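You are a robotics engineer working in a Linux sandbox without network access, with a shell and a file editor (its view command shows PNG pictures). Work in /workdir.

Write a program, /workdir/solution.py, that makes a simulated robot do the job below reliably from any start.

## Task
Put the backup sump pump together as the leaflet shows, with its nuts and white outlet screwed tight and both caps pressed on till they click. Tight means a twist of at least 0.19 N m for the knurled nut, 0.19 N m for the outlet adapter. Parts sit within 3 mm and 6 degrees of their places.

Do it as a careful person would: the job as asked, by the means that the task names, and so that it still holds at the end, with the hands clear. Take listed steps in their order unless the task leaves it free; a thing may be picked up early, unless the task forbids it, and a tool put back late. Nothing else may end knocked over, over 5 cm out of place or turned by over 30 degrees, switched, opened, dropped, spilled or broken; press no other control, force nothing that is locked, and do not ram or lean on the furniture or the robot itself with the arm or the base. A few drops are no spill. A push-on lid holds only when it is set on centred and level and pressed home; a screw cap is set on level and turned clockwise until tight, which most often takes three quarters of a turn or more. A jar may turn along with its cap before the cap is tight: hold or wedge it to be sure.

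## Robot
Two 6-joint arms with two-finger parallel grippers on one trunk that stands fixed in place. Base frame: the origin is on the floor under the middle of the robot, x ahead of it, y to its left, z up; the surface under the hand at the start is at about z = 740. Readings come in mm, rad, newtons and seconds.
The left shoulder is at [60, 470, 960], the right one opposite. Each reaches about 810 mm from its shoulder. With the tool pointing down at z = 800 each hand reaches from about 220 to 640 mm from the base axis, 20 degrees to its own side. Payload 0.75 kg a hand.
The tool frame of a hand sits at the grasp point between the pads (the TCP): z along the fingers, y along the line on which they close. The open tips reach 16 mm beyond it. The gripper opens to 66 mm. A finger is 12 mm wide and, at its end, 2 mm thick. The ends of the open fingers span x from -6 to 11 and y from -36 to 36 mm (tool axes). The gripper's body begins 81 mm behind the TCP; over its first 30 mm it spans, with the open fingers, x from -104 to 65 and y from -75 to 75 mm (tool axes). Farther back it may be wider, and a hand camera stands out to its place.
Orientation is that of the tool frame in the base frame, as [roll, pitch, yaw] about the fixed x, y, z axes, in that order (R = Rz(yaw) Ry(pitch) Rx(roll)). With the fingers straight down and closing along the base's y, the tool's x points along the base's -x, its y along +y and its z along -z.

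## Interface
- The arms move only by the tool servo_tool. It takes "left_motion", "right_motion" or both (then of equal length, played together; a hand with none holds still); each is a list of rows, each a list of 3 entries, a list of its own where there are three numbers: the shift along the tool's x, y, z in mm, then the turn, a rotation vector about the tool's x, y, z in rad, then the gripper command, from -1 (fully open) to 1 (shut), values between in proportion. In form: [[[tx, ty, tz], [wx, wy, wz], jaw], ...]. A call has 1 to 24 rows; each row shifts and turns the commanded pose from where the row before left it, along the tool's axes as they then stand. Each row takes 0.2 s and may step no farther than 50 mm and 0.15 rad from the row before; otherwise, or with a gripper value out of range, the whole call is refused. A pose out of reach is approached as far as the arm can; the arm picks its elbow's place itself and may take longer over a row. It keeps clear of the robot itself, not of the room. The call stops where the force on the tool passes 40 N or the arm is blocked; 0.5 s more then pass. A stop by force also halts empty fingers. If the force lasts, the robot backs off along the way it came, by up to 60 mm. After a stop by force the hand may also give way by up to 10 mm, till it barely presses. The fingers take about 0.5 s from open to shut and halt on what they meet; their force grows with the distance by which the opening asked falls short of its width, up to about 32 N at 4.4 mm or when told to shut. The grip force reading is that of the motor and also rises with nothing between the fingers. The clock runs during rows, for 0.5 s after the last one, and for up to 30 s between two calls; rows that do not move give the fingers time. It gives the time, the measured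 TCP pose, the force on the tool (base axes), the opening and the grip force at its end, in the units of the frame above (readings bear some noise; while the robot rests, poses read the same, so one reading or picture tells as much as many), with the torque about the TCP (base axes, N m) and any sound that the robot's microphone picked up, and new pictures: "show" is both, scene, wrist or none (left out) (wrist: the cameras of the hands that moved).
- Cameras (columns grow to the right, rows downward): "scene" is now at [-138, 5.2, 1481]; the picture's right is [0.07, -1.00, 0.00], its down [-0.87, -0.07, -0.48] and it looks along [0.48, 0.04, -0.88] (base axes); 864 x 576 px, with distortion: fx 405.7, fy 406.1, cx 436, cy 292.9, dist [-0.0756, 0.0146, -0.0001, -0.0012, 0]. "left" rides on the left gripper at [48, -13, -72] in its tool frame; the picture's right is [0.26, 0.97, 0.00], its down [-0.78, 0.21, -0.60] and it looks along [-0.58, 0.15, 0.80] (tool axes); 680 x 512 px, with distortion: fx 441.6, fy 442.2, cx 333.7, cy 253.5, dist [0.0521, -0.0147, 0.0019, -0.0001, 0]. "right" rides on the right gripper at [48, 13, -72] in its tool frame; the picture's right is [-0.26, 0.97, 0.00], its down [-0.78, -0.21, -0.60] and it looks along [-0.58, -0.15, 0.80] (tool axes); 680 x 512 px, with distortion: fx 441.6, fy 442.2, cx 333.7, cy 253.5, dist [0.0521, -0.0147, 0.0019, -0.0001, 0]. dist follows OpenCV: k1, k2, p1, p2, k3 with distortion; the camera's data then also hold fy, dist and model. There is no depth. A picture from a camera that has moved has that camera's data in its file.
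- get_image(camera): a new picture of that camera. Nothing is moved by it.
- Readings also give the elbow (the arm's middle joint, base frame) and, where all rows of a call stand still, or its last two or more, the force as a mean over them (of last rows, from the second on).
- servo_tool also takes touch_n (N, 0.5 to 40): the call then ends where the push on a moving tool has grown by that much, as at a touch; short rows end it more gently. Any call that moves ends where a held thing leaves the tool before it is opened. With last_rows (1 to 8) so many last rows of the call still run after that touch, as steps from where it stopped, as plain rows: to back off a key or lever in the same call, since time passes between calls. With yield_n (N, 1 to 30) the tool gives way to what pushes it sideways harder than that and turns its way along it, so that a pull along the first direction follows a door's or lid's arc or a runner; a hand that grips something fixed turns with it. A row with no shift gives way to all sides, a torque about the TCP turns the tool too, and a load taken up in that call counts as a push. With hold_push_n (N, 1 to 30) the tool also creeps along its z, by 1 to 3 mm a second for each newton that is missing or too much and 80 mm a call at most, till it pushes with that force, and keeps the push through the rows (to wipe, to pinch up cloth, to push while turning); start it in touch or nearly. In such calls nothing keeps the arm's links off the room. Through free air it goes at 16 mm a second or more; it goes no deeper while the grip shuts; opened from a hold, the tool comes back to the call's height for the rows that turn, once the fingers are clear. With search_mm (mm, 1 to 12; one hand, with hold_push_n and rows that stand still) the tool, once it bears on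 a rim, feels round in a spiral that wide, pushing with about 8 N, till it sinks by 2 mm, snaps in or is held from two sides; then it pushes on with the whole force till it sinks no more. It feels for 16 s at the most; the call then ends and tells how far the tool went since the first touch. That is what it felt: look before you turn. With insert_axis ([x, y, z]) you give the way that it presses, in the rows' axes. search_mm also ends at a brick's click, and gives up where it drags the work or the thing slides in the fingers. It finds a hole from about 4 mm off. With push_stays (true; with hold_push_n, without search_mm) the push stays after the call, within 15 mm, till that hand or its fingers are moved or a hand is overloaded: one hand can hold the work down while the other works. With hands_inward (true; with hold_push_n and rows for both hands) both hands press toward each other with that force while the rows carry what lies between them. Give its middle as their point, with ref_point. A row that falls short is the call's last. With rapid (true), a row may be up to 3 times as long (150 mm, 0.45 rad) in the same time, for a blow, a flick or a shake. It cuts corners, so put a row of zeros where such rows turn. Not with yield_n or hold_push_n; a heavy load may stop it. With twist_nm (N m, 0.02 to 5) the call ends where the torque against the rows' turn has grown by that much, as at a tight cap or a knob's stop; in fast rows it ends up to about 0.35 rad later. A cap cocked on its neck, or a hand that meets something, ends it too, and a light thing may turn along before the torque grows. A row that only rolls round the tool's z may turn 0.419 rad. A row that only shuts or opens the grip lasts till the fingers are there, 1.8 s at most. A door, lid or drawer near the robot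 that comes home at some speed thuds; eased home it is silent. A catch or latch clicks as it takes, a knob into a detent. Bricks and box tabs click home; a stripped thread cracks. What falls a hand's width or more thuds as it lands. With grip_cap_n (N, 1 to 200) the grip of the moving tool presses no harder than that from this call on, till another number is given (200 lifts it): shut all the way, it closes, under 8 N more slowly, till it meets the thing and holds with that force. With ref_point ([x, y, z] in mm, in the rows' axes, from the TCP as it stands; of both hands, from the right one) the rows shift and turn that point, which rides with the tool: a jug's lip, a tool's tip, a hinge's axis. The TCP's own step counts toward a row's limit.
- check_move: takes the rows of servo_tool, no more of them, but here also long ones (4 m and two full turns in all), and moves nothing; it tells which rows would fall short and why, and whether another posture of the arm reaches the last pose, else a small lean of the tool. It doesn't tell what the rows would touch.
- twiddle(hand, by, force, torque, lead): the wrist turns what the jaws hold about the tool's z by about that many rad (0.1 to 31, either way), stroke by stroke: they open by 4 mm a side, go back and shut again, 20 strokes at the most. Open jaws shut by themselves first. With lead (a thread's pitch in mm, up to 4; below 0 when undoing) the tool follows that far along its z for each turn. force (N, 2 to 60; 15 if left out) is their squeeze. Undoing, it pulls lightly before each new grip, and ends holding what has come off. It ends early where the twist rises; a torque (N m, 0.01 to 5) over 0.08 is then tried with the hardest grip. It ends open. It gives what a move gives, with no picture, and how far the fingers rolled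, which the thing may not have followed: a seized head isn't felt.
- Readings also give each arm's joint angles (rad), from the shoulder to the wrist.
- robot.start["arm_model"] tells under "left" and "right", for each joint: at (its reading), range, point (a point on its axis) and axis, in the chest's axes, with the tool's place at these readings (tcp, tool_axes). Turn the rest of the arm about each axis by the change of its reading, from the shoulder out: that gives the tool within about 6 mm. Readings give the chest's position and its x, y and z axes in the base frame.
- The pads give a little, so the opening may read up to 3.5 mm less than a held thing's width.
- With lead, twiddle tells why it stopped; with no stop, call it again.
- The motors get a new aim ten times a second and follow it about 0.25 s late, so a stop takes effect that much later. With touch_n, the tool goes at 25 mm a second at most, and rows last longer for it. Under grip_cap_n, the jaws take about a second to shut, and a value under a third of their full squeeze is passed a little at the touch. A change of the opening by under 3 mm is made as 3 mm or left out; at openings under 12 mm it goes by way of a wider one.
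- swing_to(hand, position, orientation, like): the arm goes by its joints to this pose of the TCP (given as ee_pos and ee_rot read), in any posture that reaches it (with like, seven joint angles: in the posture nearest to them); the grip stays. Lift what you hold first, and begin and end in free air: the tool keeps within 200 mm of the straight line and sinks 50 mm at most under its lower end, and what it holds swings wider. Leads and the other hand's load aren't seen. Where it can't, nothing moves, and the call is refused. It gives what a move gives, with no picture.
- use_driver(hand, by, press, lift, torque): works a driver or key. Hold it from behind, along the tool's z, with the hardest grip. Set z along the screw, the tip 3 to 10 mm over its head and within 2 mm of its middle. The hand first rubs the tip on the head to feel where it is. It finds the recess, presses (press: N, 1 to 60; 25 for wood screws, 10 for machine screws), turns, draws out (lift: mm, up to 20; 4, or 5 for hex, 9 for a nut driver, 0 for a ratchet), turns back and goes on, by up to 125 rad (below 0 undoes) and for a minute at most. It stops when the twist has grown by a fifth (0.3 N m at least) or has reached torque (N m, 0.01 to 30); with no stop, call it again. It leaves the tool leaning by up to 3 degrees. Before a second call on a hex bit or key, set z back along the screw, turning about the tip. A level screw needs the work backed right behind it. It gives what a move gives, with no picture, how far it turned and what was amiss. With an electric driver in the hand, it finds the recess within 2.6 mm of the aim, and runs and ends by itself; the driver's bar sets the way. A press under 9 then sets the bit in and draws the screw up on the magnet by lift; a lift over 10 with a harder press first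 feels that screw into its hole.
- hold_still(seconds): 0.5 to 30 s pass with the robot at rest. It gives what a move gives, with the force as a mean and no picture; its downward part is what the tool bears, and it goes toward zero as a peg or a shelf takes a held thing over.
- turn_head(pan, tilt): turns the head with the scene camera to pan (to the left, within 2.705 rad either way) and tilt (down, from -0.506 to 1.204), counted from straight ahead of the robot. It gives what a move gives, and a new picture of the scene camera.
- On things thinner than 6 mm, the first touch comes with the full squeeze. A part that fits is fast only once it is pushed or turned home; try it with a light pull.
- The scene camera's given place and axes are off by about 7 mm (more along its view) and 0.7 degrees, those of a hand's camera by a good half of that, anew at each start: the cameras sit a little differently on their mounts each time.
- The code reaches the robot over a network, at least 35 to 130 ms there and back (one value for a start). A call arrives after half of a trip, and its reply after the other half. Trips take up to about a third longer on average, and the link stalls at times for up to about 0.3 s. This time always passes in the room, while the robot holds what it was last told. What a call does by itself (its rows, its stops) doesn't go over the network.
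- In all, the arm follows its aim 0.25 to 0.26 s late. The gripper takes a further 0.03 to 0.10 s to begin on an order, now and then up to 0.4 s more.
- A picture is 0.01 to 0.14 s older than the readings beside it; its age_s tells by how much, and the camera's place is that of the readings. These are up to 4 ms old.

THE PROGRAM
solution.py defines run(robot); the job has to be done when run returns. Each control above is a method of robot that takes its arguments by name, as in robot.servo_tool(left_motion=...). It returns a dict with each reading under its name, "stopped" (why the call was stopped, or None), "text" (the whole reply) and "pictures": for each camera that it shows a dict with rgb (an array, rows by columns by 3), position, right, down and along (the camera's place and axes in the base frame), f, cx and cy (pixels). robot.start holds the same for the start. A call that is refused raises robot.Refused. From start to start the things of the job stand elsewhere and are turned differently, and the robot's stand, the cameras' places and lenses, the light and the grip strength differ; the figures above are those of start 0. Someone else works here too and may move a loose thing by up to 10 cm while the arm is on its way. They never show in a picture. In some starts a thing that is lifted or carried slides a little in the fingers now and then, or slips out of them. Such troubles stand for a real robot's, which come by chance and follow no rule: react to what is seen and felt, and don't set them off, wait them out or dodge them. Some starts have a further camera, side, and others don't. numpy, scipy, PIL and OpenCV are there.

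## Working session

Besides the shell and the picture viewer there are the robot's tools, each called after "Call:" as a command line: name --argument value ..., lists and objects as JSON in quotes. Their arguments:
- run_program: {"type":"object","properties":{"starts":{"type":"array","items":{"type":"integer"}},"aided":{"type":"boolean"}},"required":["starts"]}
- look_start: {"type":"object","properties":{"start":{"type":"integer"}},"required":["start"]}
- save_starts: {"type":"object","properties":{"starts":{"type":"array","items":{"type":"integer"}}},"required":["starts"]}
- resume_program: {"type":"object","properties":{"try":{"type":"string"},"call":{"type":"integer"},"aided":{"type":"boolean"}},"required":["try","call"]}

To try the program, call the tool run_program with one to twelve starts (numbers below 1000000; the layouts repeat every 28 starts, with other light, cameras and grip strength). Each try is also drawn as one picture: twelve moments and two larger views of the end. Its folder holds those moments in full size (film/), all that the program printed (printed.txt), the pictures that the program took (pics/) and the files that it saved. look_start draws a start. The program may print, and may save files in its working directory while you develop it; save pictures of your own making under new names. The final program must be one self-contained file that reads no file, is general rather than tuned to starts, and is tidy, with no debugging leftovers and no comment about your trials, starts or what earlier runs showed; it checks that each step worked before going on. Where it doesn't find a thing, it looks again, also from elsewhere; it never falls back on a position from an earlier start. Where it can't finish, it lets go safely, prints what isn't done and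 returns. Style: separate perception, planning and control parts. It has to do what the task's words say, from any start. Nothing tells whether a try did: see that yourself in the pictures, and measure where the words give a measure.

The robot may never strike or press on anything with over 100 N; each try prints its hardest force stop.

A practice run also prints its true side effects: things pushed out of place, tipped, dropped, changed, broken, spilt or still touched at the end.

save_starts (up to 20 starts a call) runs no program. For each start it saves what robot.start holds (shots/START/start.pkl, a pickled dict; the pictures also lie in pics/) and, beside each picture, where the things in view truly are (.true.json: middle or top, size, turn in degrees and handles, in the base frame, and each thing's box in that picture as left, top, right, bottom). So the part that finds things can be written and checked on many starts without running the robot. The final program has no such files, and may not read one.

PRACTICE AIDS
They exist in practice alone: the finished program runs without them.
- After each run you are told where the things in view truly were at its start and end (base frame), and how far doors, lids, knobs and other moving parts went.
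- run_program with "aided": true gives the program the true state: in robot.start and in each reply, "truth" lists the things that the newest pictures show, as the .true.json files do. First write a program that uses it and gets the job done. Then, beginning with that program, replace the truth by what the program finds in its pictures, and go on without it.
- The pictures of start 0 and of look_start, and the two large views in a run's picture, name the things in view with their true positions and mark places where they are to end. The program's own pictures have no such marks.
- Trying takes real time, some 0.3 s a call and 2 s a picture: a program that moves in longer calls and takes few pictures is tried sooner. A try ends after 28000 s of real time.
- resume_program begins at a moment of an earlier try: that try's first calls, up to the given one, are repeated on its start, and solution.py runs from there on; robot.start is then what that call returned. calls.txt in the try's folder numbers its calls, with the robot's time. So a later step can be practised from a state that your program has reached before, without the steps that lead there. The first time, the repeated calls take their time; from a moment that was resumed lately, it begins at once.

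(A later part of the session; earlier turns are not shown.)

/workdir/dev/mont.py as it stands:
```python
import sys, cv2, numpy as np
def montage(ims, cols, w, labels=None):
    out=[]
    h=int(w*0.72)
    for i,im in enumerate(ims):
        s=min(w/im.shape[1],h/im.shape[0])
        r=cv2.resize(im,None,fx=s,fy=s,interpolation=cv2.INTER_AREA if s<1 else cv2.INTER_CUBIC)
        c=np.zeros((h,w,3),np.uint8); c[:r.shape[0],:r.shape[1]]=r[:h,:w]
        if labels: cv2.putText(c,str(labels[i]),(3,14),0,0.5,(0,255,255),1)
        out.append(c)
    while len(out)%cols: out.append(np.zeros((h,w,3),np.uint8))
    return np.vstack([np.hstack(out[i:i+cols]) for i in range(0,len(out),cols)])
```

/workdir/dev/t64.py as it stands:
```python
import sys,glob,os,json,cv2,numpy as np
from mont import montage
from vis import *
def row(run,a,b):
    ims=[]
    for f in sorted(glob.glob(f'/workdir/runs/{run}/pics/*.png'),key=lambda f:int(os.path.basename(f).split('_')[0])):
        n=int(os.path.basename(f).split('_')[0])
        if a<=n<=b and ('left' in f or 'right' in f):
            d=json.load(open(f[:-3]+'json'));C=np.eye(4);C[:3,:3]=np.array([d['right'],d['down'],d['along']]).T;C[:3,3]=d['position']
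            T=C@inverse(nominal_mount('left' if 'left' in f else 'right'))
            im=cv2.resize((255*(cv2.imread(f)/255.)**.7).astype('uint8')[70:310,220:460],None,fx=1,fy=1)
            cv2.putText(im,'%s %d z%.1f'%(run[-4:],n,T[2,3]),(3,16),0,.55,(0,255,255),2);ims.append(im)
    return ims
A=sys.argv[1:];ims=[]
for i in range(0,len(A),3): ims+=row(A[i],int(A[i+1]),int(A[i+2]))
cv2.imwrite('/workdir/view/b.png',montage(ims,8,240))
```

View /workdir/view/b.png

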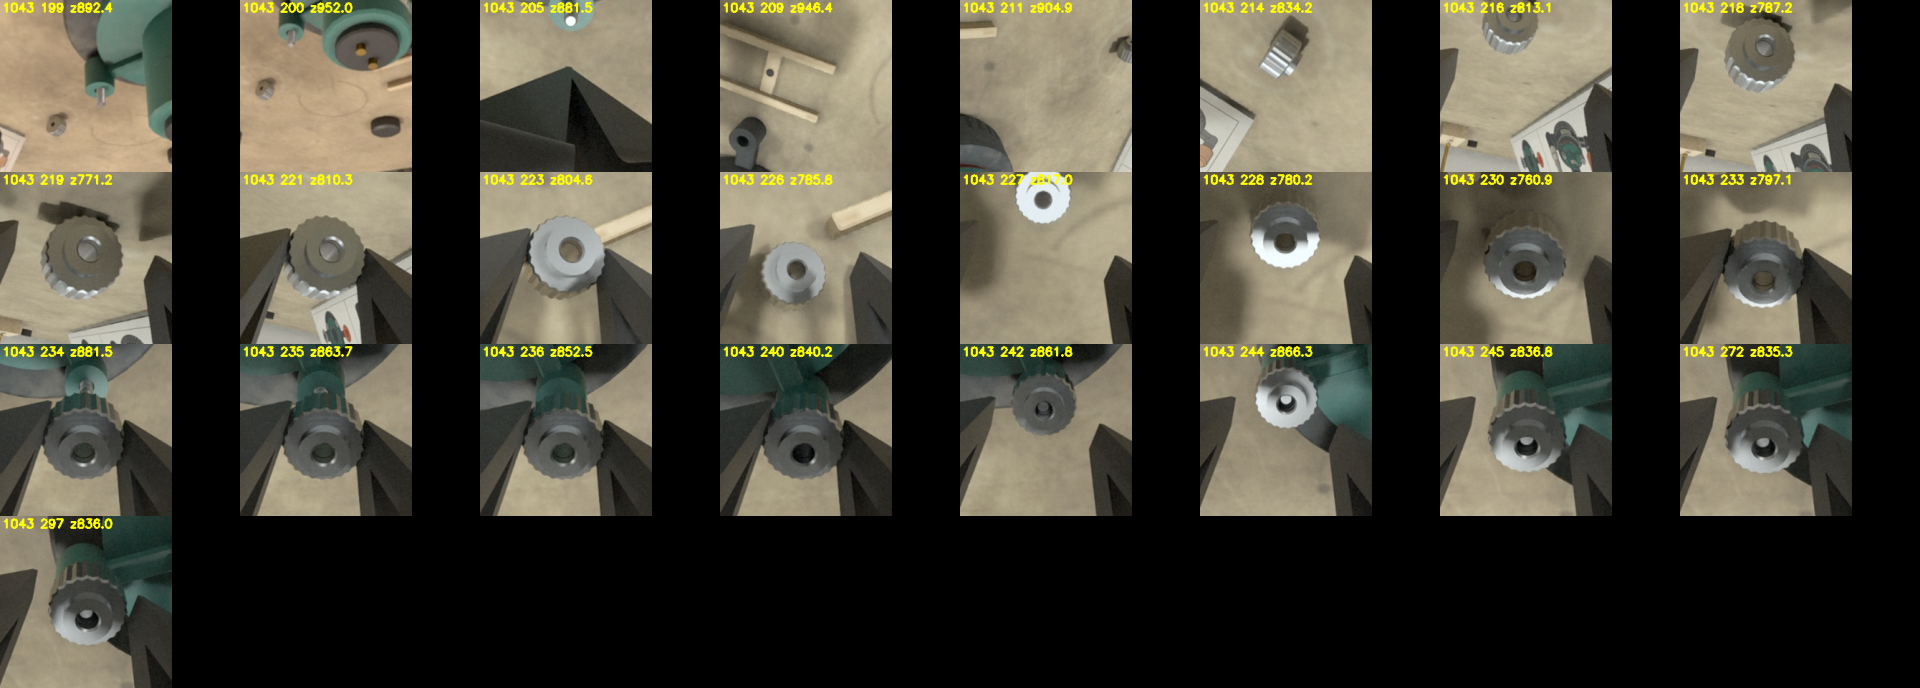

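```bash
cd /workdir/dev; cat ../runs/062_start1044/printed.txt; cat ../runs/056_start1018/printed.txt; python t64.py 062_start1044 130 260; ls ../runs/056_start1018/pics | grep png | sort -n | tr '\n' ' '
```

```text
The nut withstands 0.41 N m.
The nut withstands 0.32 N m.
The nut withstands 0.45 N m.
The nut withstands 0.39 N m.
The nut withstands 0.41 N m.
The nut withstands 0.40 N m.
The adapter withstands 0.39 N m.
The pump is together; 2 clicks were heard.
Setback: the nut is not seen where it should be.
Setback: the nut is not in the hand.
Setback: the nut does not screw down.
The nut withstands 0.34 N m.
The nut withstands 0.31 N m.
The nut withstands 0.41 N m.
The nut withstands 0.36 N m.
The nut withstands 0.36 N m.
The nut withstands 0.32 N m.
The adapter withstands 0.39 N m.
The pump is together; 2 clicks were heard.
000_left.png 000_right.png 000_scene.png 000_side.png 011_left.png 012_left.png 014_left.png 016_left.png 020_left.png 026_right.png 027_right.png 029_right.png 031_right.png 035_right.png 041_left.png 042_left.png 048_right.png 051_right.png 053_right.png 054_right.png 056_right.png 058_right.png 061_right.png 067_left.png 069_left.png 070_left.png 072_left.png 073_left.png 077_left.png 078_left.png 079_left.png 086_right.png 091_left.png 096_right.png 102_left.png 103_left.png 104_left.png 106_left.png 107_left.png 111_left.png 113_left.png 114_left.png 115_left.png 118_left.png 119_left.png 122_left.png 125_left.png 126_left.png 127_left.png 131_left.png 137_left.png 142_left.png 147_left.png 150_left.png 151_left.png 152_left.png 154_left.png 161_left.png 163_left.png 164_left.png 168_right.png 170_right.png 171_right.png 173_right.png 174_right.png 175_right.png 176_right.png 178_right.png 179_right.png 181_right.png 187_left.png 188_left.png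 189_left.png 191_left.png 194_left.png 195_left.png 196_left.png 197_left.png 198_left.png 202_left.png 204_left.png 207_left.png 208_left.png 209_left.png 212_left.png 214_left.png 215_left.png 216_left.png 220_left.png 222_left.png 224_left.png 226_left.png 227_left.png 228_left.png 231_left.png 236_left.png 237_left.png 238_left.png 239_left.png 240_left.png 242_left.png 245_left.png 246_left.png 247_left.png 250_left.png 252_left.png 253_left.png 254_left.png 256_left.png 258_left.png 259_left.png 260_left.png 269_left.png 277_left.png 286_left.png 294_left.png 303_left.png 311_left.png 320_left.png 328_left.png 337_left.png 345_left.png 354_left.png 362_left.png 370_left.png 379_left.png 387_left.png 389_left.png 392_left.png 393_left.png 394_left.png 395_left.png 409_left.png 422_left.png 433_left.png 436_left.png 437_left.png 441_left.png 444_left.png 445_left.png 446_left.png 447_left.png 448_left.png 450_left.png 451_left.png 452_left.png 460_left.png 469_left.png 477_left.png 485_left.png 502_left.png 505_left.png 511_right.png 512_right.png 517_left.png 518_left.png 519_left.png 521_left.png 523_left.png 526_left.png 527_left.png 528_left.png 529_left.png 531_left.png 533_left.png 534_left.png 535_left.png 539_left.png 542_left.png 547_right.png 548_right.png 557_right.png 566_right.png 574_right.png 582_right.png 591_right.png 602_right.png 604_right.png 605_right.png 611_right.png 618_left.png 619_left.png 624_left.png 626_left.png 627_left.png 632_left.png 639_right.png 640_right.png 644_right.png 651_left.png 652_left.png 656_left.png 658_left.png 659_left.png 661_left.png 667_right.png 668_right.png 669_right.png 674_right.png 676_right.png 677_right.png 678_right.png 679_right.png 680_right.png 682_right.png 683_right.png 684_right.png 685_right.png 688_right.png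 690_right.png 691_right.png 692_right.png 696_right.png 698_right.png 700_right.png 701_right.png 709_right.png 718_right.png 722_right.png 724_right.png 725_right.png 730_right.png 733_right.png 734_right.png 735_right.png 737_right.png 739_right.png 740_right.png 741_right.png 742_right.png 743_right.png 745_right.png 747_right.png 748_right.png 749_right.png 751_right.png 755_right.png 757_left.png 758_left.png 759_left.png 766_left.png 767_left.png 769_left.png 770_left.png 771_left.png 775_left.png 776_left.png 778_left.png 780_left.png 781_left.png 782_left.png 784_left.png 785_left.png 786_left.png 787_left.png 789_left.png 790_left.png 792_left.png 796_right.png 798_right.png 799_right.png 801_right.png 802_right.png 805_right.png 809_left.png 810_left.png 811_left.png 815_left.png 816_left.png 817_left.png 818_left.png 820_left.png 821_left.png 823_left.png 825_left.png 826_left.png 827_left.png 830_left.png 833_left.png 836_left.png 837_left.png 839_left.png 840_left.png 842_left.png 844_left.png 845_left.png 846_left.png 849_left.png 850_left.png 855_left.png 860_right.png 861_right.png 862_right.png 864_right.png 866_right.png 869_right.png 873_left.png 874_left.png 875_left.png 877_left.png 878_left.png 879_left.png 881_left.png 882_left.png 883_left.png 889_left.png 
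```

View /workdir/view/b.png

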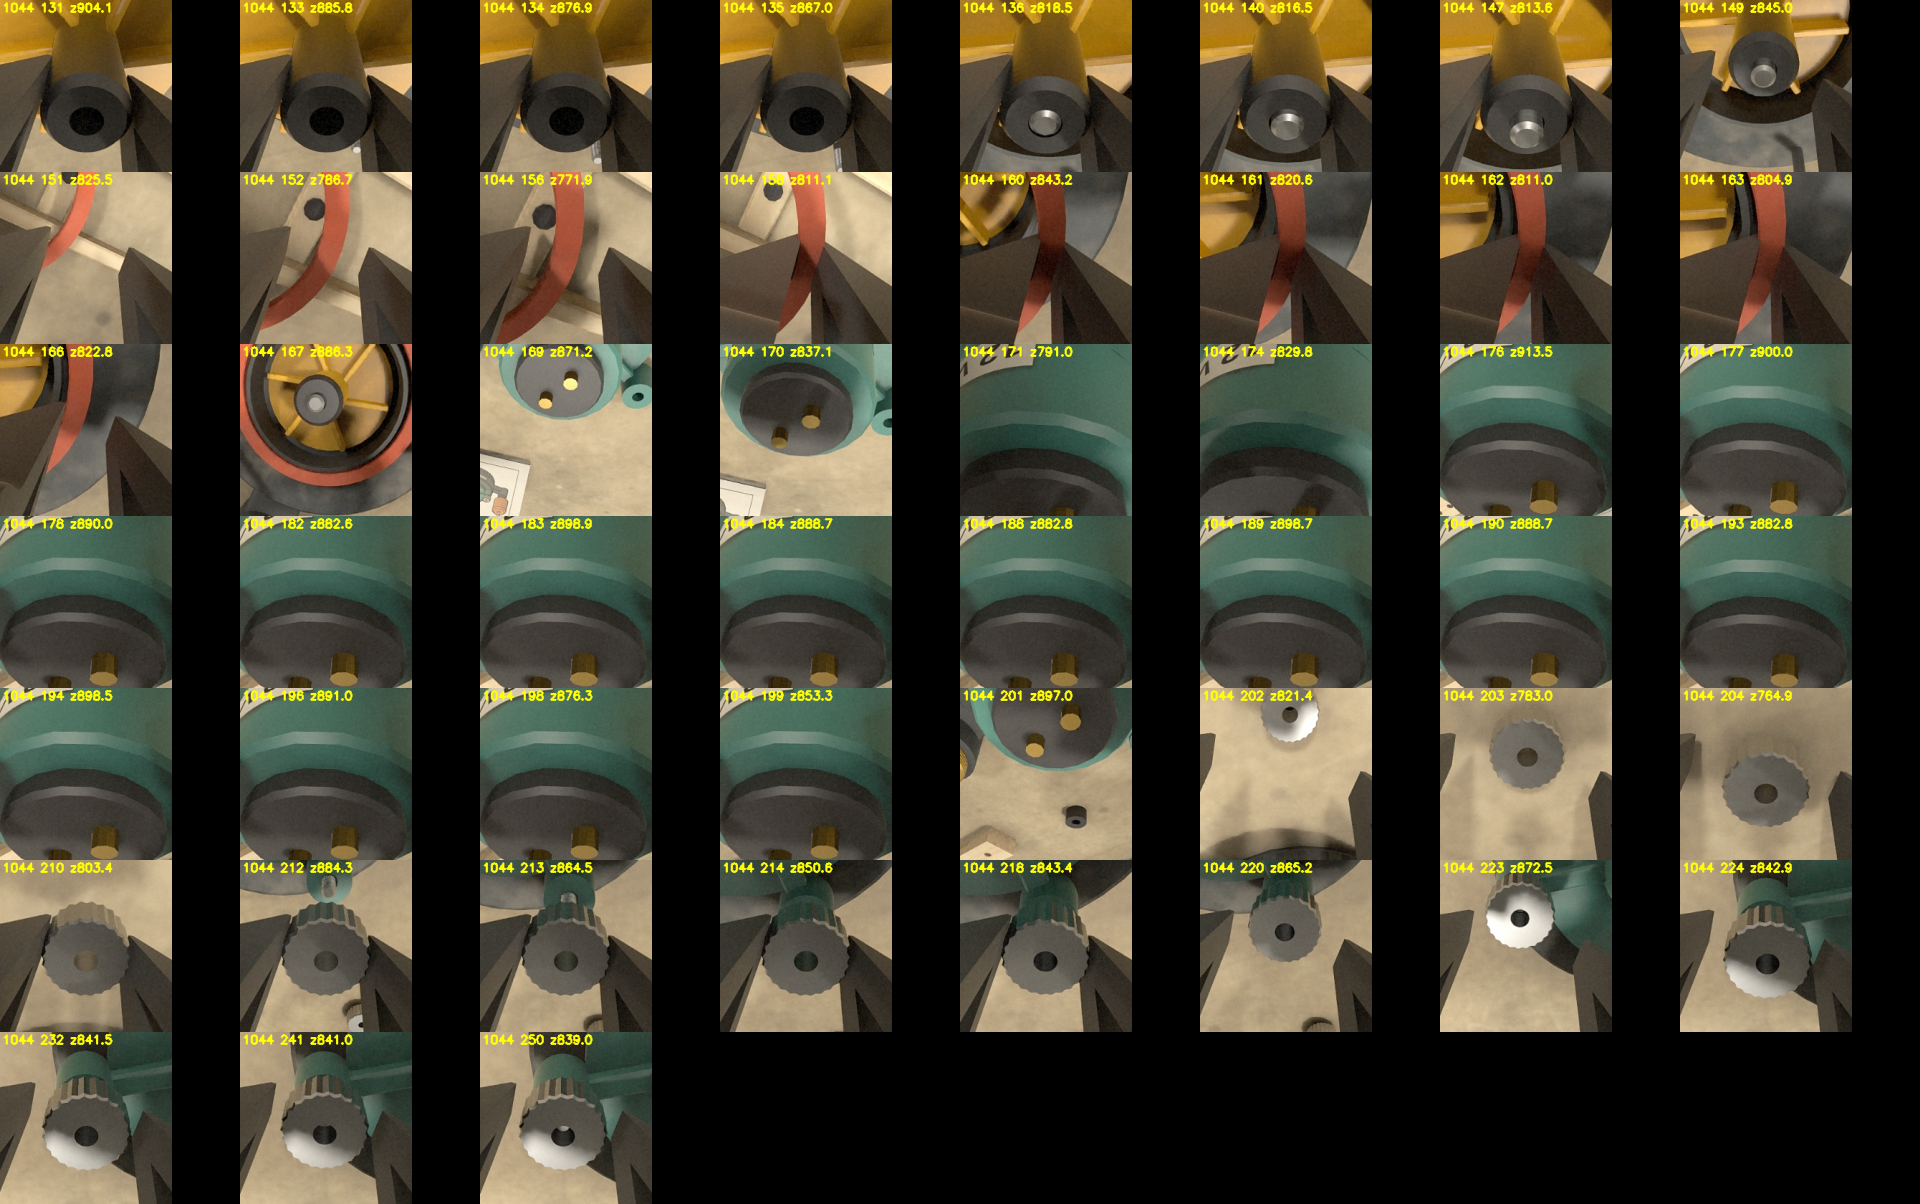

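```bash
cd /workdir/dev; python t64.py 056_start1018 187 270 056_start1018 385 460
```

```text
(no output)
```

View /workdir/view/b.png

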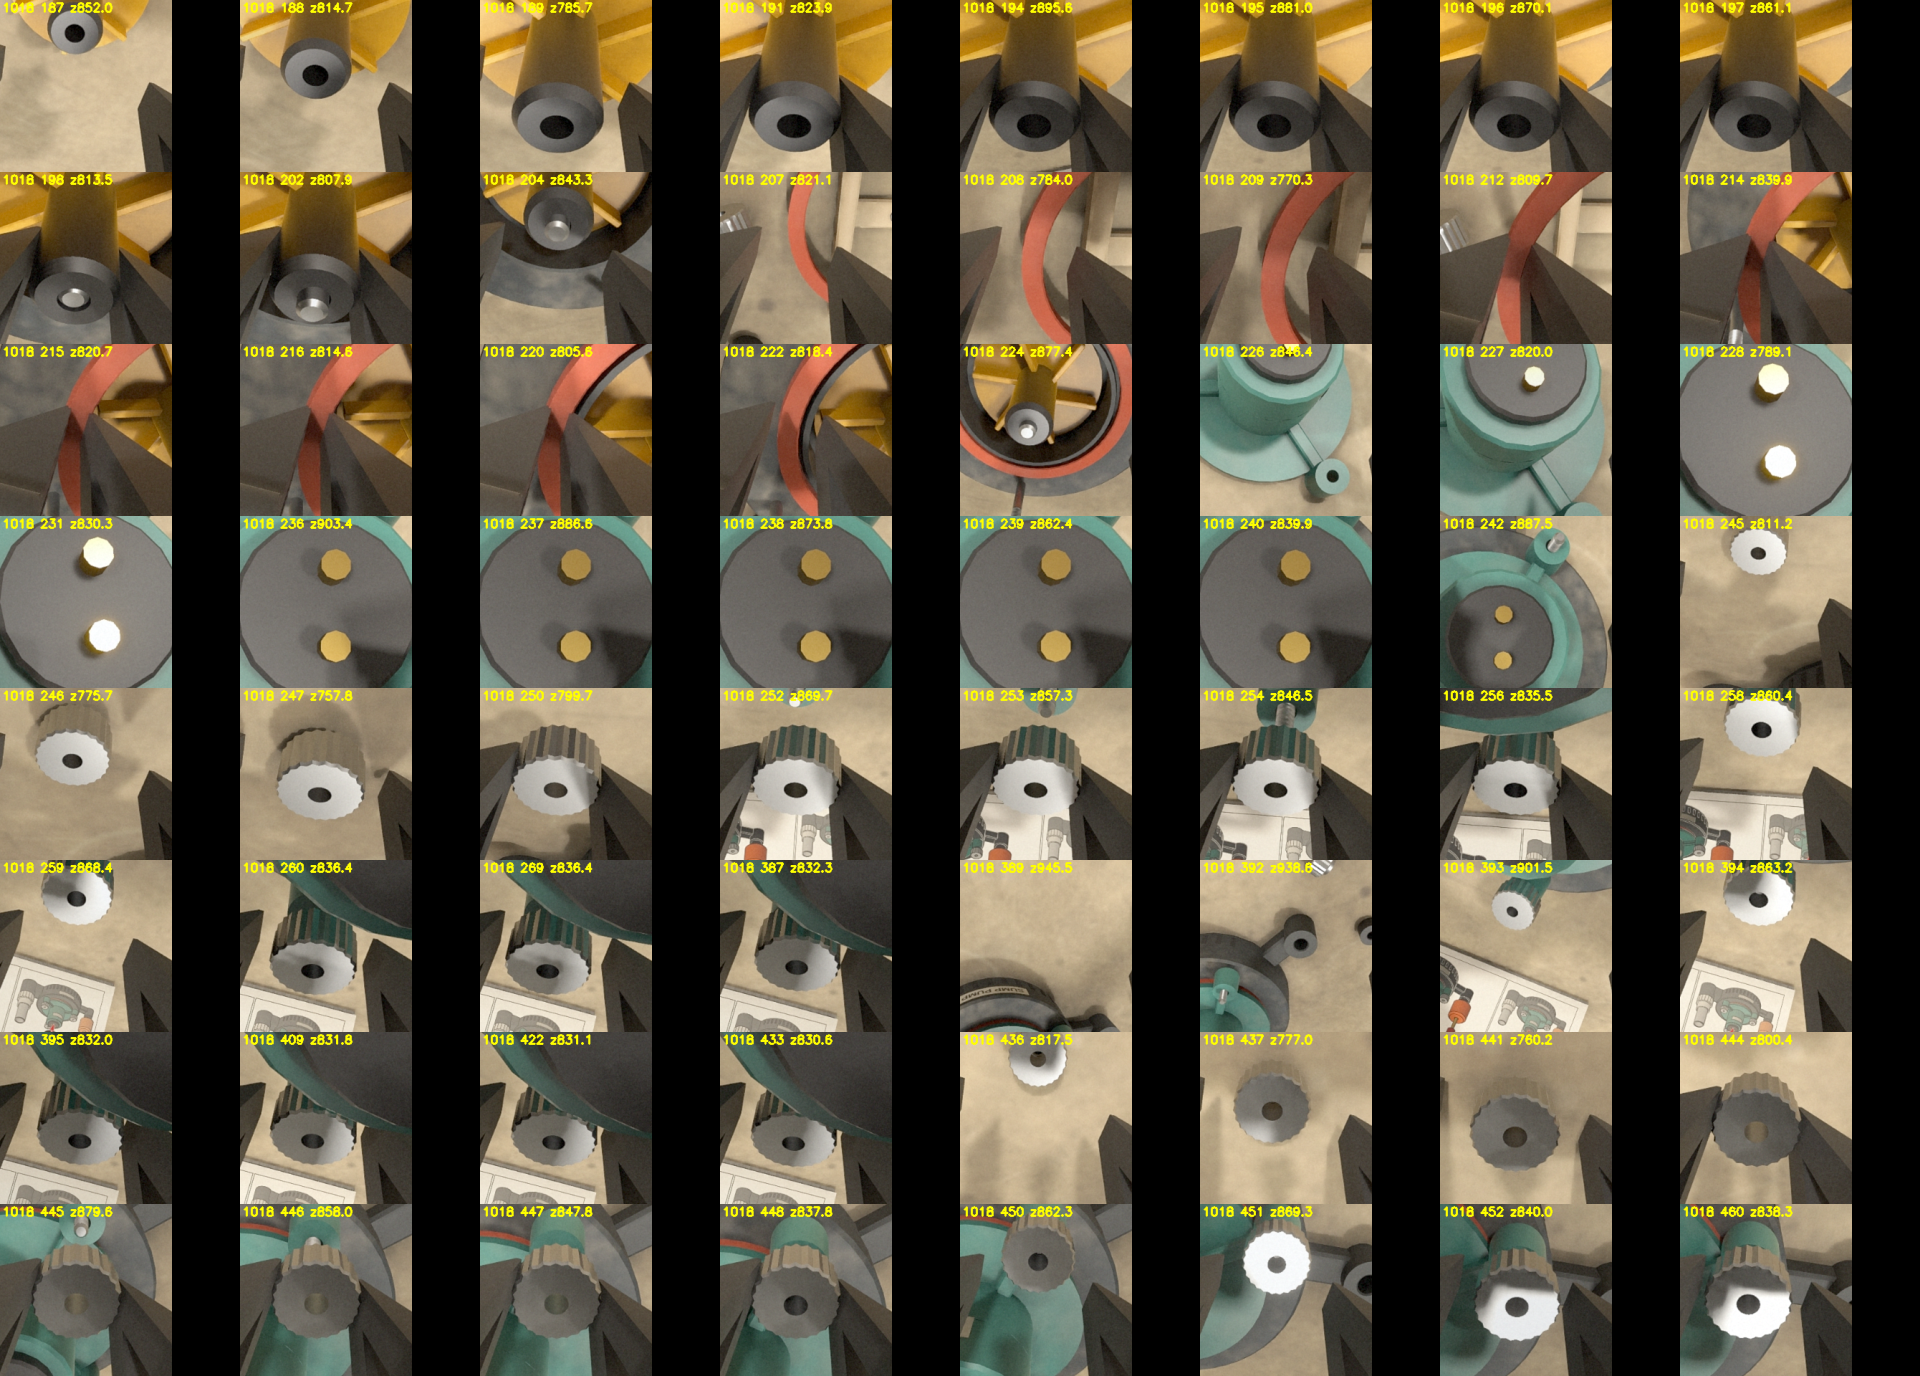

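```bash
cd /workdir/dev; cat src/30_vision*; cat build.py; cat y1.py; ls
```

```text
# ======================================================================================
# Perception: single pictures
# ======================================================================================

# Brightness, red over green and blue over green, as logarithms.
TONE_AXES = np.array([[1 / 3, 1 / 3, 1 / 3], [1, -1, 0], [0, -1, 1]], np.float32)
TONE_WEIGHTS = np.array([0.6, 1.3, 1.3])
# Each material's tone against that of the bench top, and its spread.
TONES, TONE_SPREADS = np.array([
    [(-0.10, 0.00, 0.00), (0.22, 0.025, 0.03)],
    [(0.28, 0.00, 0.01), (0.12, 0.025, 0.03)],
    [(-0.30, 0.00, 0.02), (0.30, 0.04, 0.06)],
    [(-0.93, -0.08, 0.16), (0.38, 0.06, 0.08)],
    [(0.12, -0.10, 0.19), (0.36, 0.05, 0.07)],
    [(-0.50, 0.15, -0.50), (0.48, 0.10, 0.24)],
    [(0.05, -0.08, 0.15), (0.28, 0.035, 0.055)],
    [(-0.10, -0.09, 0.17), (0.24, 0.04, 0.06)],
    [(-0.58, -0.47, 0.13), (0.40, 0.14, 0.07)],
    [(-0.40, 0.24, -0.87), (0.36, 0.09, 0.34)],
    [(-0.52, 0.70, 0.00), (0.32, 0.18, 0.12)],
    [(-0.35, 0.50, -0.40), (0.30, 0.13, 0.18)],
    [(-0.48, -0.50, 0.66), (0.28, 0.14, 0.12)],
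], np.float32).transpose(1, 0, 2)
YELLOW_IN_GLARE = np.array([(-0.03, 0.04, -0.3), (0.16, 0.045, 0.14)], np.float32)
SHINY = [MATERIALS.index(name) for name in ('mirror', 'steel', 'brass', 'grey')]
TONE_LOW, TONE_STEP, TONE_COUNT = np.float32([-2.0, -1.0, -1.8]), np.float32([0.1, 0.02, 0.025]), (32, 116, 120)


def likeness_tables():
    """For each material and each tone, how much that tone speaks for the material, from 0 to 1."""
    tones = TONE_LOW + TONE_STEP * np.indices(TONE_COUNT, np.float32).reshape(3, -1).T

    def density(tone, spread):
        return (1 + (((tones - tone) / spread) ** 2).sum(1) / 8) ** -5.5 / spread.prod()

    densities = np.array(list(map(density, TONES, TONE_SPREADS)))
    densities[MIRROR] = 0
    densities[MATERIALS.index('yellow')] += 0.15 * density(*YELLOW_IN_GLARE)
    return densities / (0.9 * densities + 0.1 * densities.max(0) + 0.5 * densities[0] * (densities != densities[0]) + 4)


LIKENESS = likeness_tables()


class Picture:
    """One undistorted picture of a hand camera. Poses and points given to it are in the camera's frame."""

    def __init__(self, data):
        self.lens = np.array([[data['f'], 0, data['cx']], [0, data.get('fy', data['f']), data['cy']], [0, 0, 1.0]])
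        distortion = np.array(data.get('dist', np.zeros(5)), float)
        self.rgb = cv2.undistort(np.ascontiguousarray(data['rgb']), self.lens, distortion)
        self.smooth = cv2.GaussianBlur(self.rgb.astype(np.float32), (0, 0), 0.7)
        self.tone = np.log(cv2.GaussianBlur(self.smooth, (0, 0), 0.8) + 12) @ TONE_AXES.T
        self.size = np.array(self.rgb.shape[1::-1])
        inside = cv2.undistort(np.full(self.rgb.shape[:2], 255, np.uint8), self.lens, distortion)
        self.free = cv2.erode(inside, np.ones((5, 5)), borderValue=0) > 250
        self.bench = np.zeros(3, np.float32)
        self.maps = {}
        self.data = data  # dev

    def project(self, points):
        pixels = points @ self.lens.T
        return pixels[..., :2] / np.maximum(pixels[..., 2:], 1e-3)

    def rays(self, pixels):
        return unit(np.c_[pixels, np.ones(len(pixels))] @ np.linalg.inv(self.lens).T)

    def grid(self, step, low=(0, 0), high=None):
        high = self.size if high is None else high
        return np.stack(np.meshgrid(np.arange(low[0], high[0], step), np.arange(low[1], high[1], step)), -1)

    def at(self, layer, pixels):
        index = np.clip(np.rint(pixels), 0, self.size - 1).astype(int)
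        return layer[index[..., 1], index[..., 0]]

    def mark(self, layer, points, margin):
        """Set a layer to 1 within the outline of the points and a margin round it."""
        if points[:, 2].mean() > 10:
            outline = cv2.convexHull(np.clip(self.project(points), -9000, 9000).astype(np.int32))
            cv2.fillConvexPoly(layer, outline, 1)
            cv2.polylines(layer, [outline], True, 1, 2 * margin)

    def hide_fingers(self, mount, width):
        hidden = np.zeros(self.free.shape, np.uint8)
        for side in (-1, 1):
            finger = [finger_point(side, corner, length, width) for corner in range(4) for length in (0, 80)]
            root = [(x, side * (width / 2 + y), z) for y in (8, 34)
                    for x, z in ((15, -32), (26, -44), (30, -56), (30, -70), (-10, -70), (-10, -32))]
            for points in (finger, root):
                self.mark(hidden, carry(inverse(mount), np.array(points, float)), 4)
        self.free &= hidden == 0

    def hide_balls(self, centres, radii, before):
        """Mask balls, except round the points that lie before them."""
        hidden, spared = np.zeros((2, *self.free.shape), np.uint8)
        for centre, radius in zip(centres, radii):
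            self.mark(hidden, centre + (radius + 2) * heading(np.arange(8) * np.pi / 4), 1)
        if len(before):
            self.mark(spared, before, 14)
        self.free &= hidden <= spared

    def likeness(self, material):
        """Map from 0 to 1 of how much each pixel looks like the material."""
        if 'index' not in self.maps:
            index = np.rint((self.tone - self.bench - TONE_LOW) / TONE_STEP).astype(np.int32)
            self.maps['index'] = np.ravel_multi_index(np.moveaxis(index, -1, 0), TONE_COUNT, mode='clip')
        if material not in self.maps:
            self.maps[material] = LIKENESS[material][self.maps['index']]
        return self.maps[material]

    def find_edges(self, pixels, normals, behind, ahead, reach):
        """Offset along each normal to the likeliest edge between two materials, and its strength (0 for none)."""
        line = pixels[:, None] + normals[:, None] * np.arange(-reach - 2, reach + 3)[:, None]
        along = normals[:, None, ::-1] * (1, -1)
        colour = sum(cv2.remap(self.smooth, (line + along * k).astype(np.float32), None, cv2.INTER_LINEAR,
                               borderMode=cv2.BORDER_REPLICATE) for k in (-1.5, 0, 1.5)) / 3
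        step = colour[:, 2:] - colour[:, :-2]
        change = (step / ((colour[:, 2:] + colour[:, :-2]) / 2 + 12)) @ TONE_AXES.T * TONE_WEIGHTS
        expected = np.einsum('nsk,nk->ns', change, unit((TONES[ahead] - TONES[behind]) * TONE_WEIGHTS))
        shading, shiny = np.abs(change[..., 0]), np.isin(behind, SHINY) | np.isin(ahead, SHINY)
        expected = np.where(shiny[:, None], np.maximum(expected, 0.6 * shading), expected)
        contrast = np.where((behind == ahead)[:, None], shading, expected)[:, 1:-1].clip(0)
        size = norm(step)
        peak = (size[:, 1:-1] >= size[:, :-2]) & (size[:, 1:-1] > size[:, 2:]) & self.at(self.free, line[:, 2:-2])
        strength = peak * contrast / (contrast + 0.12)
        offsets = np.arange(-reach, reach + 1)
        best, rows = (strength * np.exp(-(offsets / reach) ** 2)).argmax(1), np.arange(len(pixels))
        before, top, after = (size[rows, best + k] for k in range(3))
        fine = np.clip(0.5 * (before - after) / np.minimum(before - 2 * top + after, -1e-6), -0.5, 0.5)
        return offsets[best] + fine, strength[rows, best] * (strength[rows, best] > 0.13)


def nominal_mount(hand):
    axes = turn(Z, np.radians(-14.8) * SIDE[hand]) @ turn(Y, np.radians(-36.6)) @ turn(Z, np.pi / 2)
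    return shift((48, -13 * SIDE[hand], -72)) @ axes


def fit_mount(hand, pictures):
    """The camera's true pose on the tool, from the edges of the open fingers: the best of the fits from several first guesses."""
    points, directions, insides = [], [], []
    for side in (-1, 1):
        for start, end, count in (((0, 0), (1, 0), 5), ((2, 0), (2, 45), 16), ((0, 0), (0, 45), 16)):
            a, b = finger_point(side, *start, OPEN), finger_point(side, *end, OPEN)
            points += list(a + np.outer((np.arange(count) + 0.7) / (count + 0.4), b - a))
            directions += [b - a] * count
            insides += [(0, side * (OPEN / 2 + 6), -12)] * count
    points, directions, insides = np.array(points), np.array(directions), np.array(insides)
    dark, table = np.full(len(points), MATERIALS.index('dark')), np.zeros(len(points), int)
    spreads = np.array([4, 3, 5, 0.006, 0.006, 0.006])

    def mount(error):
        return shift(error[:3]) @ nominal_mount(hand) @ from_twist(np.r_[0, 0, 0, error[3:]])

    def seen(error, what):
        return pictures[0].project(carry(inverse(mount(error)), what))

    def edges(error, reach):
        pixels = seen(error, points)
        normals = unit(seen(error, points + 0.01 * directions) - pixels)[:, ::-1] * (-1, 1)
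        normals *= np.sign(((pixels - seen(error, insides)) * normals).sum(1))[:, None]
        offsets, strengths = np.array([p.find_edges(pixels, normals, dark, table, reach) for p in pictures]).swapaxes(0, 1)
        return pixels, normals, offsets, strengths * (strengths > 0.55) * pictures[0].at(pictures[0].free, pixels)

    def refine(error, reach):
        pixels, normals, offsets, strengths = edges(error, reach)

        def misfit(trial):
            moved = ((seen(trial, points) - pixels) * normals).sum(1)
            return np.r_[((moved - offsets) * strengths).ravel() / max(0.5, reach / 8), trial / spreads]
        return least_squares(misfit, error, loss='soft_l1', x_scale='jac').x

    def support(error):
        _, _, offsets, strengths = edges(error, 4)
        return (strengths * np.exp(-(offsets / 1.5) ** 2)).sum() - ((error / spreads) ** 2).sum()

    guesses = [np.r_[nominal_mount(hand)[:3, :3] @ offset, 0, 0, 0] for offset in itertools.product((-3, 3), (-3, 3), (-9, 0, 9))]
    return mount(max((reduce(refine, (30, 20, 12, 8, 5, 4), guess) for guess in guesses), key=support))


def cast_scene(scene, rays):
    """Depth, index in the scene (-1 for none), face and material that each ray meets first."""
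    depth = np.full(len(rays), np.inf)
    owner, face, material = np.full(len(rays), -1), np.zeros(len(rays), int), np.zeros(len(rays), int)
    for index, (shape, pose) in enumerate(scene):
        middle = spot(pose, (0, 0, shape.height / 2))
        near = np.flatnonzero(middle @ middle - (rays @ middle) ** 2 < shape.radius ** 2 + shape.height ** 2 / 4 + 4)
        if len(near):
            distance, hit = shape.cast(inverse(pose)[:3, 3], rays[near] @ pose[:3, :3])
            first = distance < depth[near]
            near, hit = near[first], hit[first]
            depth[near], owner[near], face[near], material[near] = distance[first], index, hit, shape.materials[hit]
    return depth, owner, face, material


def visible_edges(picture, shape, pose, others):
    """Edge points of a shape that the picture should show: points, pixels, normals and the materials on both sides."""
    eye = inverse(pose)[:3, 3]
    scene = [(shape, pose)] + others
    points, tangents, outward = shape.outline(eye, 5 * norm(eye - (0, 0, shape.height / 2)) / picture.lens[0, 0])
    placed = carry(pose, points + 0.08 * outward)
    shown = np.flatnonzero((placed[:, 2] > 20) & picture.at(picture.free, picture.project(placed)))
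    shown = shown[cast_scene(scene, unit(placed[shown]))[0] > norm(placed[shown])]
    points, pixels = points[shown], picture.project(carry(pose, points[shown]))
    normals = unit(picture.project(carry(pose, points + 0.1 * tangents[shown])) - pixels)[:, ::-1] * (-1, 1)
    beside = np.vstack([pixels + normals * offset for offset in (-0.6, 0.6, -2.2, 2.2)])
    _, owner, face, material = (layer.reshape(4, -1) for layer in cast_scene(scene, picture.rays(beside)))
    face = face + 1000 * owner
    clean = (face[0] != face[1]) & (material[:2] == material[2:]).all(0)
    clean &= (material[0] != material[1]) | (face[:2] == face[2:]).all(0)
    return points[clean], pixels[clean], normals[clean], material[0, clean], material[1, clean]


def pixel_motion(picture, pose, points, directions):
    """How far each point's pixel moves along a direction for each component of a twist in the shape's frame."""
    placed = carry(pose, points)
    gradient = directions * np.diag(picture.lens)[:2] / placed[:, 2:]
    gradient = np.c_[gradient, -(gradient * placed[:, :2]).sum(1) / placed[:, 2]] @ pose[:3, :3]
    return np.c_[gradient, np.cross(points, gradient)]


@dataclass
class Cover:
    """How well colours agree with a shape's silhouette."""
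    score: float = 0.0
    offset: np.ndarray = None
    area: float = 0.0
    share: float = 0.0
    on_bench: float = 0.0


def match_colours(picture, shape, pose, others, reach=0.0):
    """Slide a shape's silhouette by up to reach pixels to where its colours are inside it and not round it.

    Pixels that would look the same without the shape don't count.
    """
    hull = carry(pose, shape.hull)
    if hull[:, 2].max() < 20:
        return Cover()
    corners = picture.project(hull[hull[:, 2] > 10])
    pad = 4 + 0.08 * min(np.ptp(corners, axis=0).max(), 400)
    low, high = np.maximum(corners.min(0) - pad, -reach - 30), np.minimum(corners.max(0) + pad, picture.size + reach + 30)
    if (high - low < 4).any():
        return Cover()
    step = max(1.2, np.sqrt((high - low).prod() / 2500))
    grid = picture.grid(step, low, high)
    pixels = grid.reshape(-1, 2)
    _, owner, _, material = cast_scene([(shape, pose)] + others, picture.rays(pixels))
    own = owner == 0
    spread = [ndimage.binary_dilation(own.reshape(grid.shape[:2]), iterations=k).ravel() for k in (1, 2 + int(3 / step))]
    band = spread[1] & ~spread[0] & (owner < 0)
    own &= material != MIRROR
    if own.sum() < 8:
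        return Cover()
    inside, outside = (np.flatnonzero(mask)[::1 + mask.sum() // 300] for mask in (own, band))
    telling = material[inside] != cast_scene(others, picture.rays(pixels[inside]))[3]
    inside = inside[telling] if telling.sum() > 20 else inside
    stride = max(1.0, reach / 10)
    offsets = picture.grid(stride, (-reach, -reach), (reach + 0.5, reach + 0.5)).reshape(-1, 2)

    def mean_likeness(points, materials):
        moved = pixels[points] + offsets[:, None]
        free, value = picture.at(picture.free, moved), np.zeros(moved.shape[:2])
        for kind in np.unique(materials):
            value[:, materials == kind] = picture.at(picture.likeness(kind), moved[:, materials == kind])
        return (value * free).sum(1) / (free.sum(1) + 1e-6), free.sum(1) / max(len(points), 1)

    filled, share = mean_likeness(inside, material[inside])
    spilt, _ = mean_likeness(outside, np.full(len(outside), np.bincount(material[own]).argmax()))
    score = filled * (1 - 0.8 * spilt)
    best = (score * np.minimum(1, share / max(0.5 * share.max(), 1e-6)) - 0.05 * norm(offsets) / (reach + 1)).argmax()
    on_bench = mean_likeness(outside, np.zeros(len(outside), int))[0][best]
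    return Cover(score[best], offsets[best], share[best] * own.sum() * step ** 2, share[best], on_bench)


def colour_support(picture, shape, pose, moves, others):
    """For each of these moves of a slender shape in its own frame, by how many square mm its colour speaks for it."""
    across = unit(np.cross(UP, inverse(pose)[:3, 3]))
    plane = np.arange(-shape.radius, shape.radius, 0.7)[:, None, None] * across + np.arange(-40, shape.height + 40, 0.7)[:, None] * UP
    placed = carry(pose, plane.reshape(-1, 3))
    placed = placed[(placed[:, 2] > 20) & picture.at(picture.free, picture.project(placed))]
    placed = placed[cast_scene(others, unit(placed))[0] > norm(placed)]
    evidence = 0.7 ** 2 * (picture.at(picture.likeness(shape.materials[0]), picture.project(placed)) - 0.3)
    return np.array([evidence @ np.isfinite(cast_scene([(shape, pose @ move)], unit(placed))[0]) for move in moves])


def match_edges(picture, shape, pose, others, reach=0.0):
    """Slide a shape's edges by up to reach pixels to where the brightness changes most across them."""
    points, pixels, normals, _, _ = visible_edges(picture, shape, pose, others)
    if len(points) < 8:
        return Cover()
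    offsets = picture.grid(1.5, (-reach, -reach), (reach + 0.5, reach + 0.5)).reshape(-1, 2)
    moved = pixels + offsets[:, None]
    change = np.abs(picture.at(picture.tone[..., 0], moved + 1.5 * normals) - picture.at(picture.tone[..., 0], moved - 1.5 * normals))
    score = (picture.at(picture.free, moved) * change / (change + 0.06)).mean(1)
    best = (score - 0.1 * (norm(offsets) / (reach + 1)) ** 2).argmax()
    share = picture.at(picture.free, picture.project(carry(pose, shape.hull)) + offsets[best]).mean()
    return Cover(score[best], offsets[best], 20.0 * len(points), share, 1.0)


@dataclass
class Fit:
    """A shape's pose fitted to edges. The information and the pull are the edges' own, without the prior."""
    pose: np.ndarray
    information: np.ndarray
    pull: np.ndarray
    quality: float
    count: int
    surprise: float


def fit_edges(picture, shape, pose, prior, others, start=np.zeros(6), reach=6):
    """Fit a shape to a picture's edges, given the covariance of its pose; None if too little of it shows."""
    twist, stiffness = start.copy(), np.linalg.inv(prior)
    for reach in [r for r in (20, 13, 8, 5) if r <= reach] + [4, 3, 2]:
        fitted = pose @ from_twist(twist)
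        points, pixels, normals, behind, ahead = visible_edges(picture, shape, fitted, others)
        if len(points) < 8:
            return None
        offsets, strengths = picture.find_edges(pixels, normals, behind, ahead, reach)
        motion = pixel_motion(picture, fitted, points, normals)
        blur = np.hypot(0.35, 0.2 * picture.lens[0, 0] / carry(fitted, points)[:, 2])
        faint = np.isin(behind, (0, MIRROR)) & np.isin(ahead, (0, MIRROR))
        step = np.zeros(6)
        for width in (reach, reach / 2, reach / 3, reach / 4):
            misfit = offsets - motion @ step
            weights = np.where(faint, 0.4, 1) * strengths / (1 + (misfit / np.maximum(width, 1.5 * blur)) ** 2) ** 2
            weights = weights / blur ** 2 / max(1.0, weights.sum() / 14)
            information = motion.T @ (motion * weights[:, None])
            step = np.linalg.solve(information + stiffness, motion.T @ (weights * offsets) - stiffness @ twist)
        twist = twist + step
    misfit = offsets - motion @ step
    importance = np.where(faint | (behind == ahead), 0.3, 1.0)
    quality = importance @ ((strengths > 0) & (np.abs(misfit) < 0.6 + 1.5 * blur)) / importance.sum()
    return Fit(pose @ from_twist(twist), information, motion.T @ (weights * misfit), quality, len(points),
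               twist @ stiffness @ twist)


def twist_for_offset(picture, shape, pose, prior, offset):
    """The likeliest twist that moves a shape's middle by an offset in pixels, and that middle's uncertainty."""
    hull = carry(pose, shape.hull)
    shown = (hull[:, 2] > 20) & picture.at(picture.free, picture.project(hull))
    middle = np.tile((shape.hull[shown] if shown.any() else shape.hull).mean(0), (2, 1))
    motion = pixel_motion(picture, pose, middle, np.eye(2))
    spread = motion @ prior @ motion.T
    return prior @ motion.T @ np.linalg.solve(spread + np.eye(2), offset), np.sqrt(np.linalg.eigvalsh(spread)[-1])
"""python build.py [devscript|-]: joins src/*.py. With a dev script, that and devlib are appended to ../solution.py; '-' writes the final file."""
import sys,glob,re
txt=''.join(open(f).read() for f in sorted(glob.glob('/workdir/dev/src/*.py')))
open('/workdir/dev/core.py','w').write(txt+'\n\ndef note(*a): pass\ndef wrap(a): return (a+np.pi)%(2*np.pi)-np.pi\ndef snap(*a): pass\ndef mark(*a): pass\ndef tell(*a): pass\ndef hear(*a): pass\ndef drive_log(*a): pass\n')
if len(sys.argv)>1:
    if sys.argv[1]=='-': txt=''.join(l for l in txt.splitlines(True) if not re.match(r'\s*(note|snap|tell|mark)\(',l) and not l.rstrip().endswith('# dev'))
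    else: txt+='\n\n'+open('/workdir/dev/devlib.py').read()+'\n\n'+open(sys.argv[1]).read()
    open('/workdir/solution.py','w').write(txt)
def run(robot):
    robot=guard(robot,idle=400,total=4200)
    w,extra=begin(robot);steps=w.steps()
    first=extra.get('i',0)
    try:
        for i in range(first,len(steps)):
            s=steps[i];w.persist(*s);checkpoint(w,s[0].__name__+' '+(SEATS[s[1]].name if s[1:] else ''),i=i+1)
    except DeadEnd as e: note('GIVEN UP',e);print('given up',e)
    w.withdraw()
    note('== end')
__pycache__
arm0.py
ba.py
ba2.pkl
ba2.py
build.py
cams_008_start3.pkl
ck
core.py
devlib.py
dog.py
e1.py
e2.py
e3.py
e4.py
e5.py
e6.py
e7.py
e8.py
e9.py
ed.py
errm.py
final_a.py
final_b.py
final_c.py
final_d.py
fitfinger.py
geo.py
kin.py
lay.py
ld.py
lg
lint.py
maps.py
mem.txt
memlog.sh
mont.py
mounts.pkl
old
ov.py
posed.pkl
posed.py
pv.py
shapes.py
src
src_b_backup
src_c_backup
st.py
st1.py
t1.py
t10.py
t11.py
t12.py
t13.py
t14.py
t15.py
t16.py
t17.py
t18.py
t18_after.txt
t18_before.txt
t19.py
t2.py
t20.py
t21.py
t22.py
t23.py
t24.py
t25.py
t26.py
t27.py
t28.py
t29.py
t3.py
t30.py
t31.py
t32.py
t33.py
t34.py
t35.py
t36.py
t37.py
t38.py
t39.py
t4.py
t40.py
t41.py
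t42.py
t43.py
t44.py
t45.py
t46.py
t47.py
t48.py
t49.py
t5.py
t50.py
t51.py
t52.py
t53.py
t54.py
t55.py
t56.py
t57.py
t58.py
t59.py
t6.py
t60.py
t61.py
t62.py
t63.py
t64.py
t7.py
t8.py
t9.py
tones.pkl
topv.py
vis.py
x1.py
x2.py
x3.py
x4.py
x5.py
x6.py
x7.py
x8.py
y1.py
y2.py
y3.py
y4.py
y5.py
y6.py
y7.py
y8.py
```

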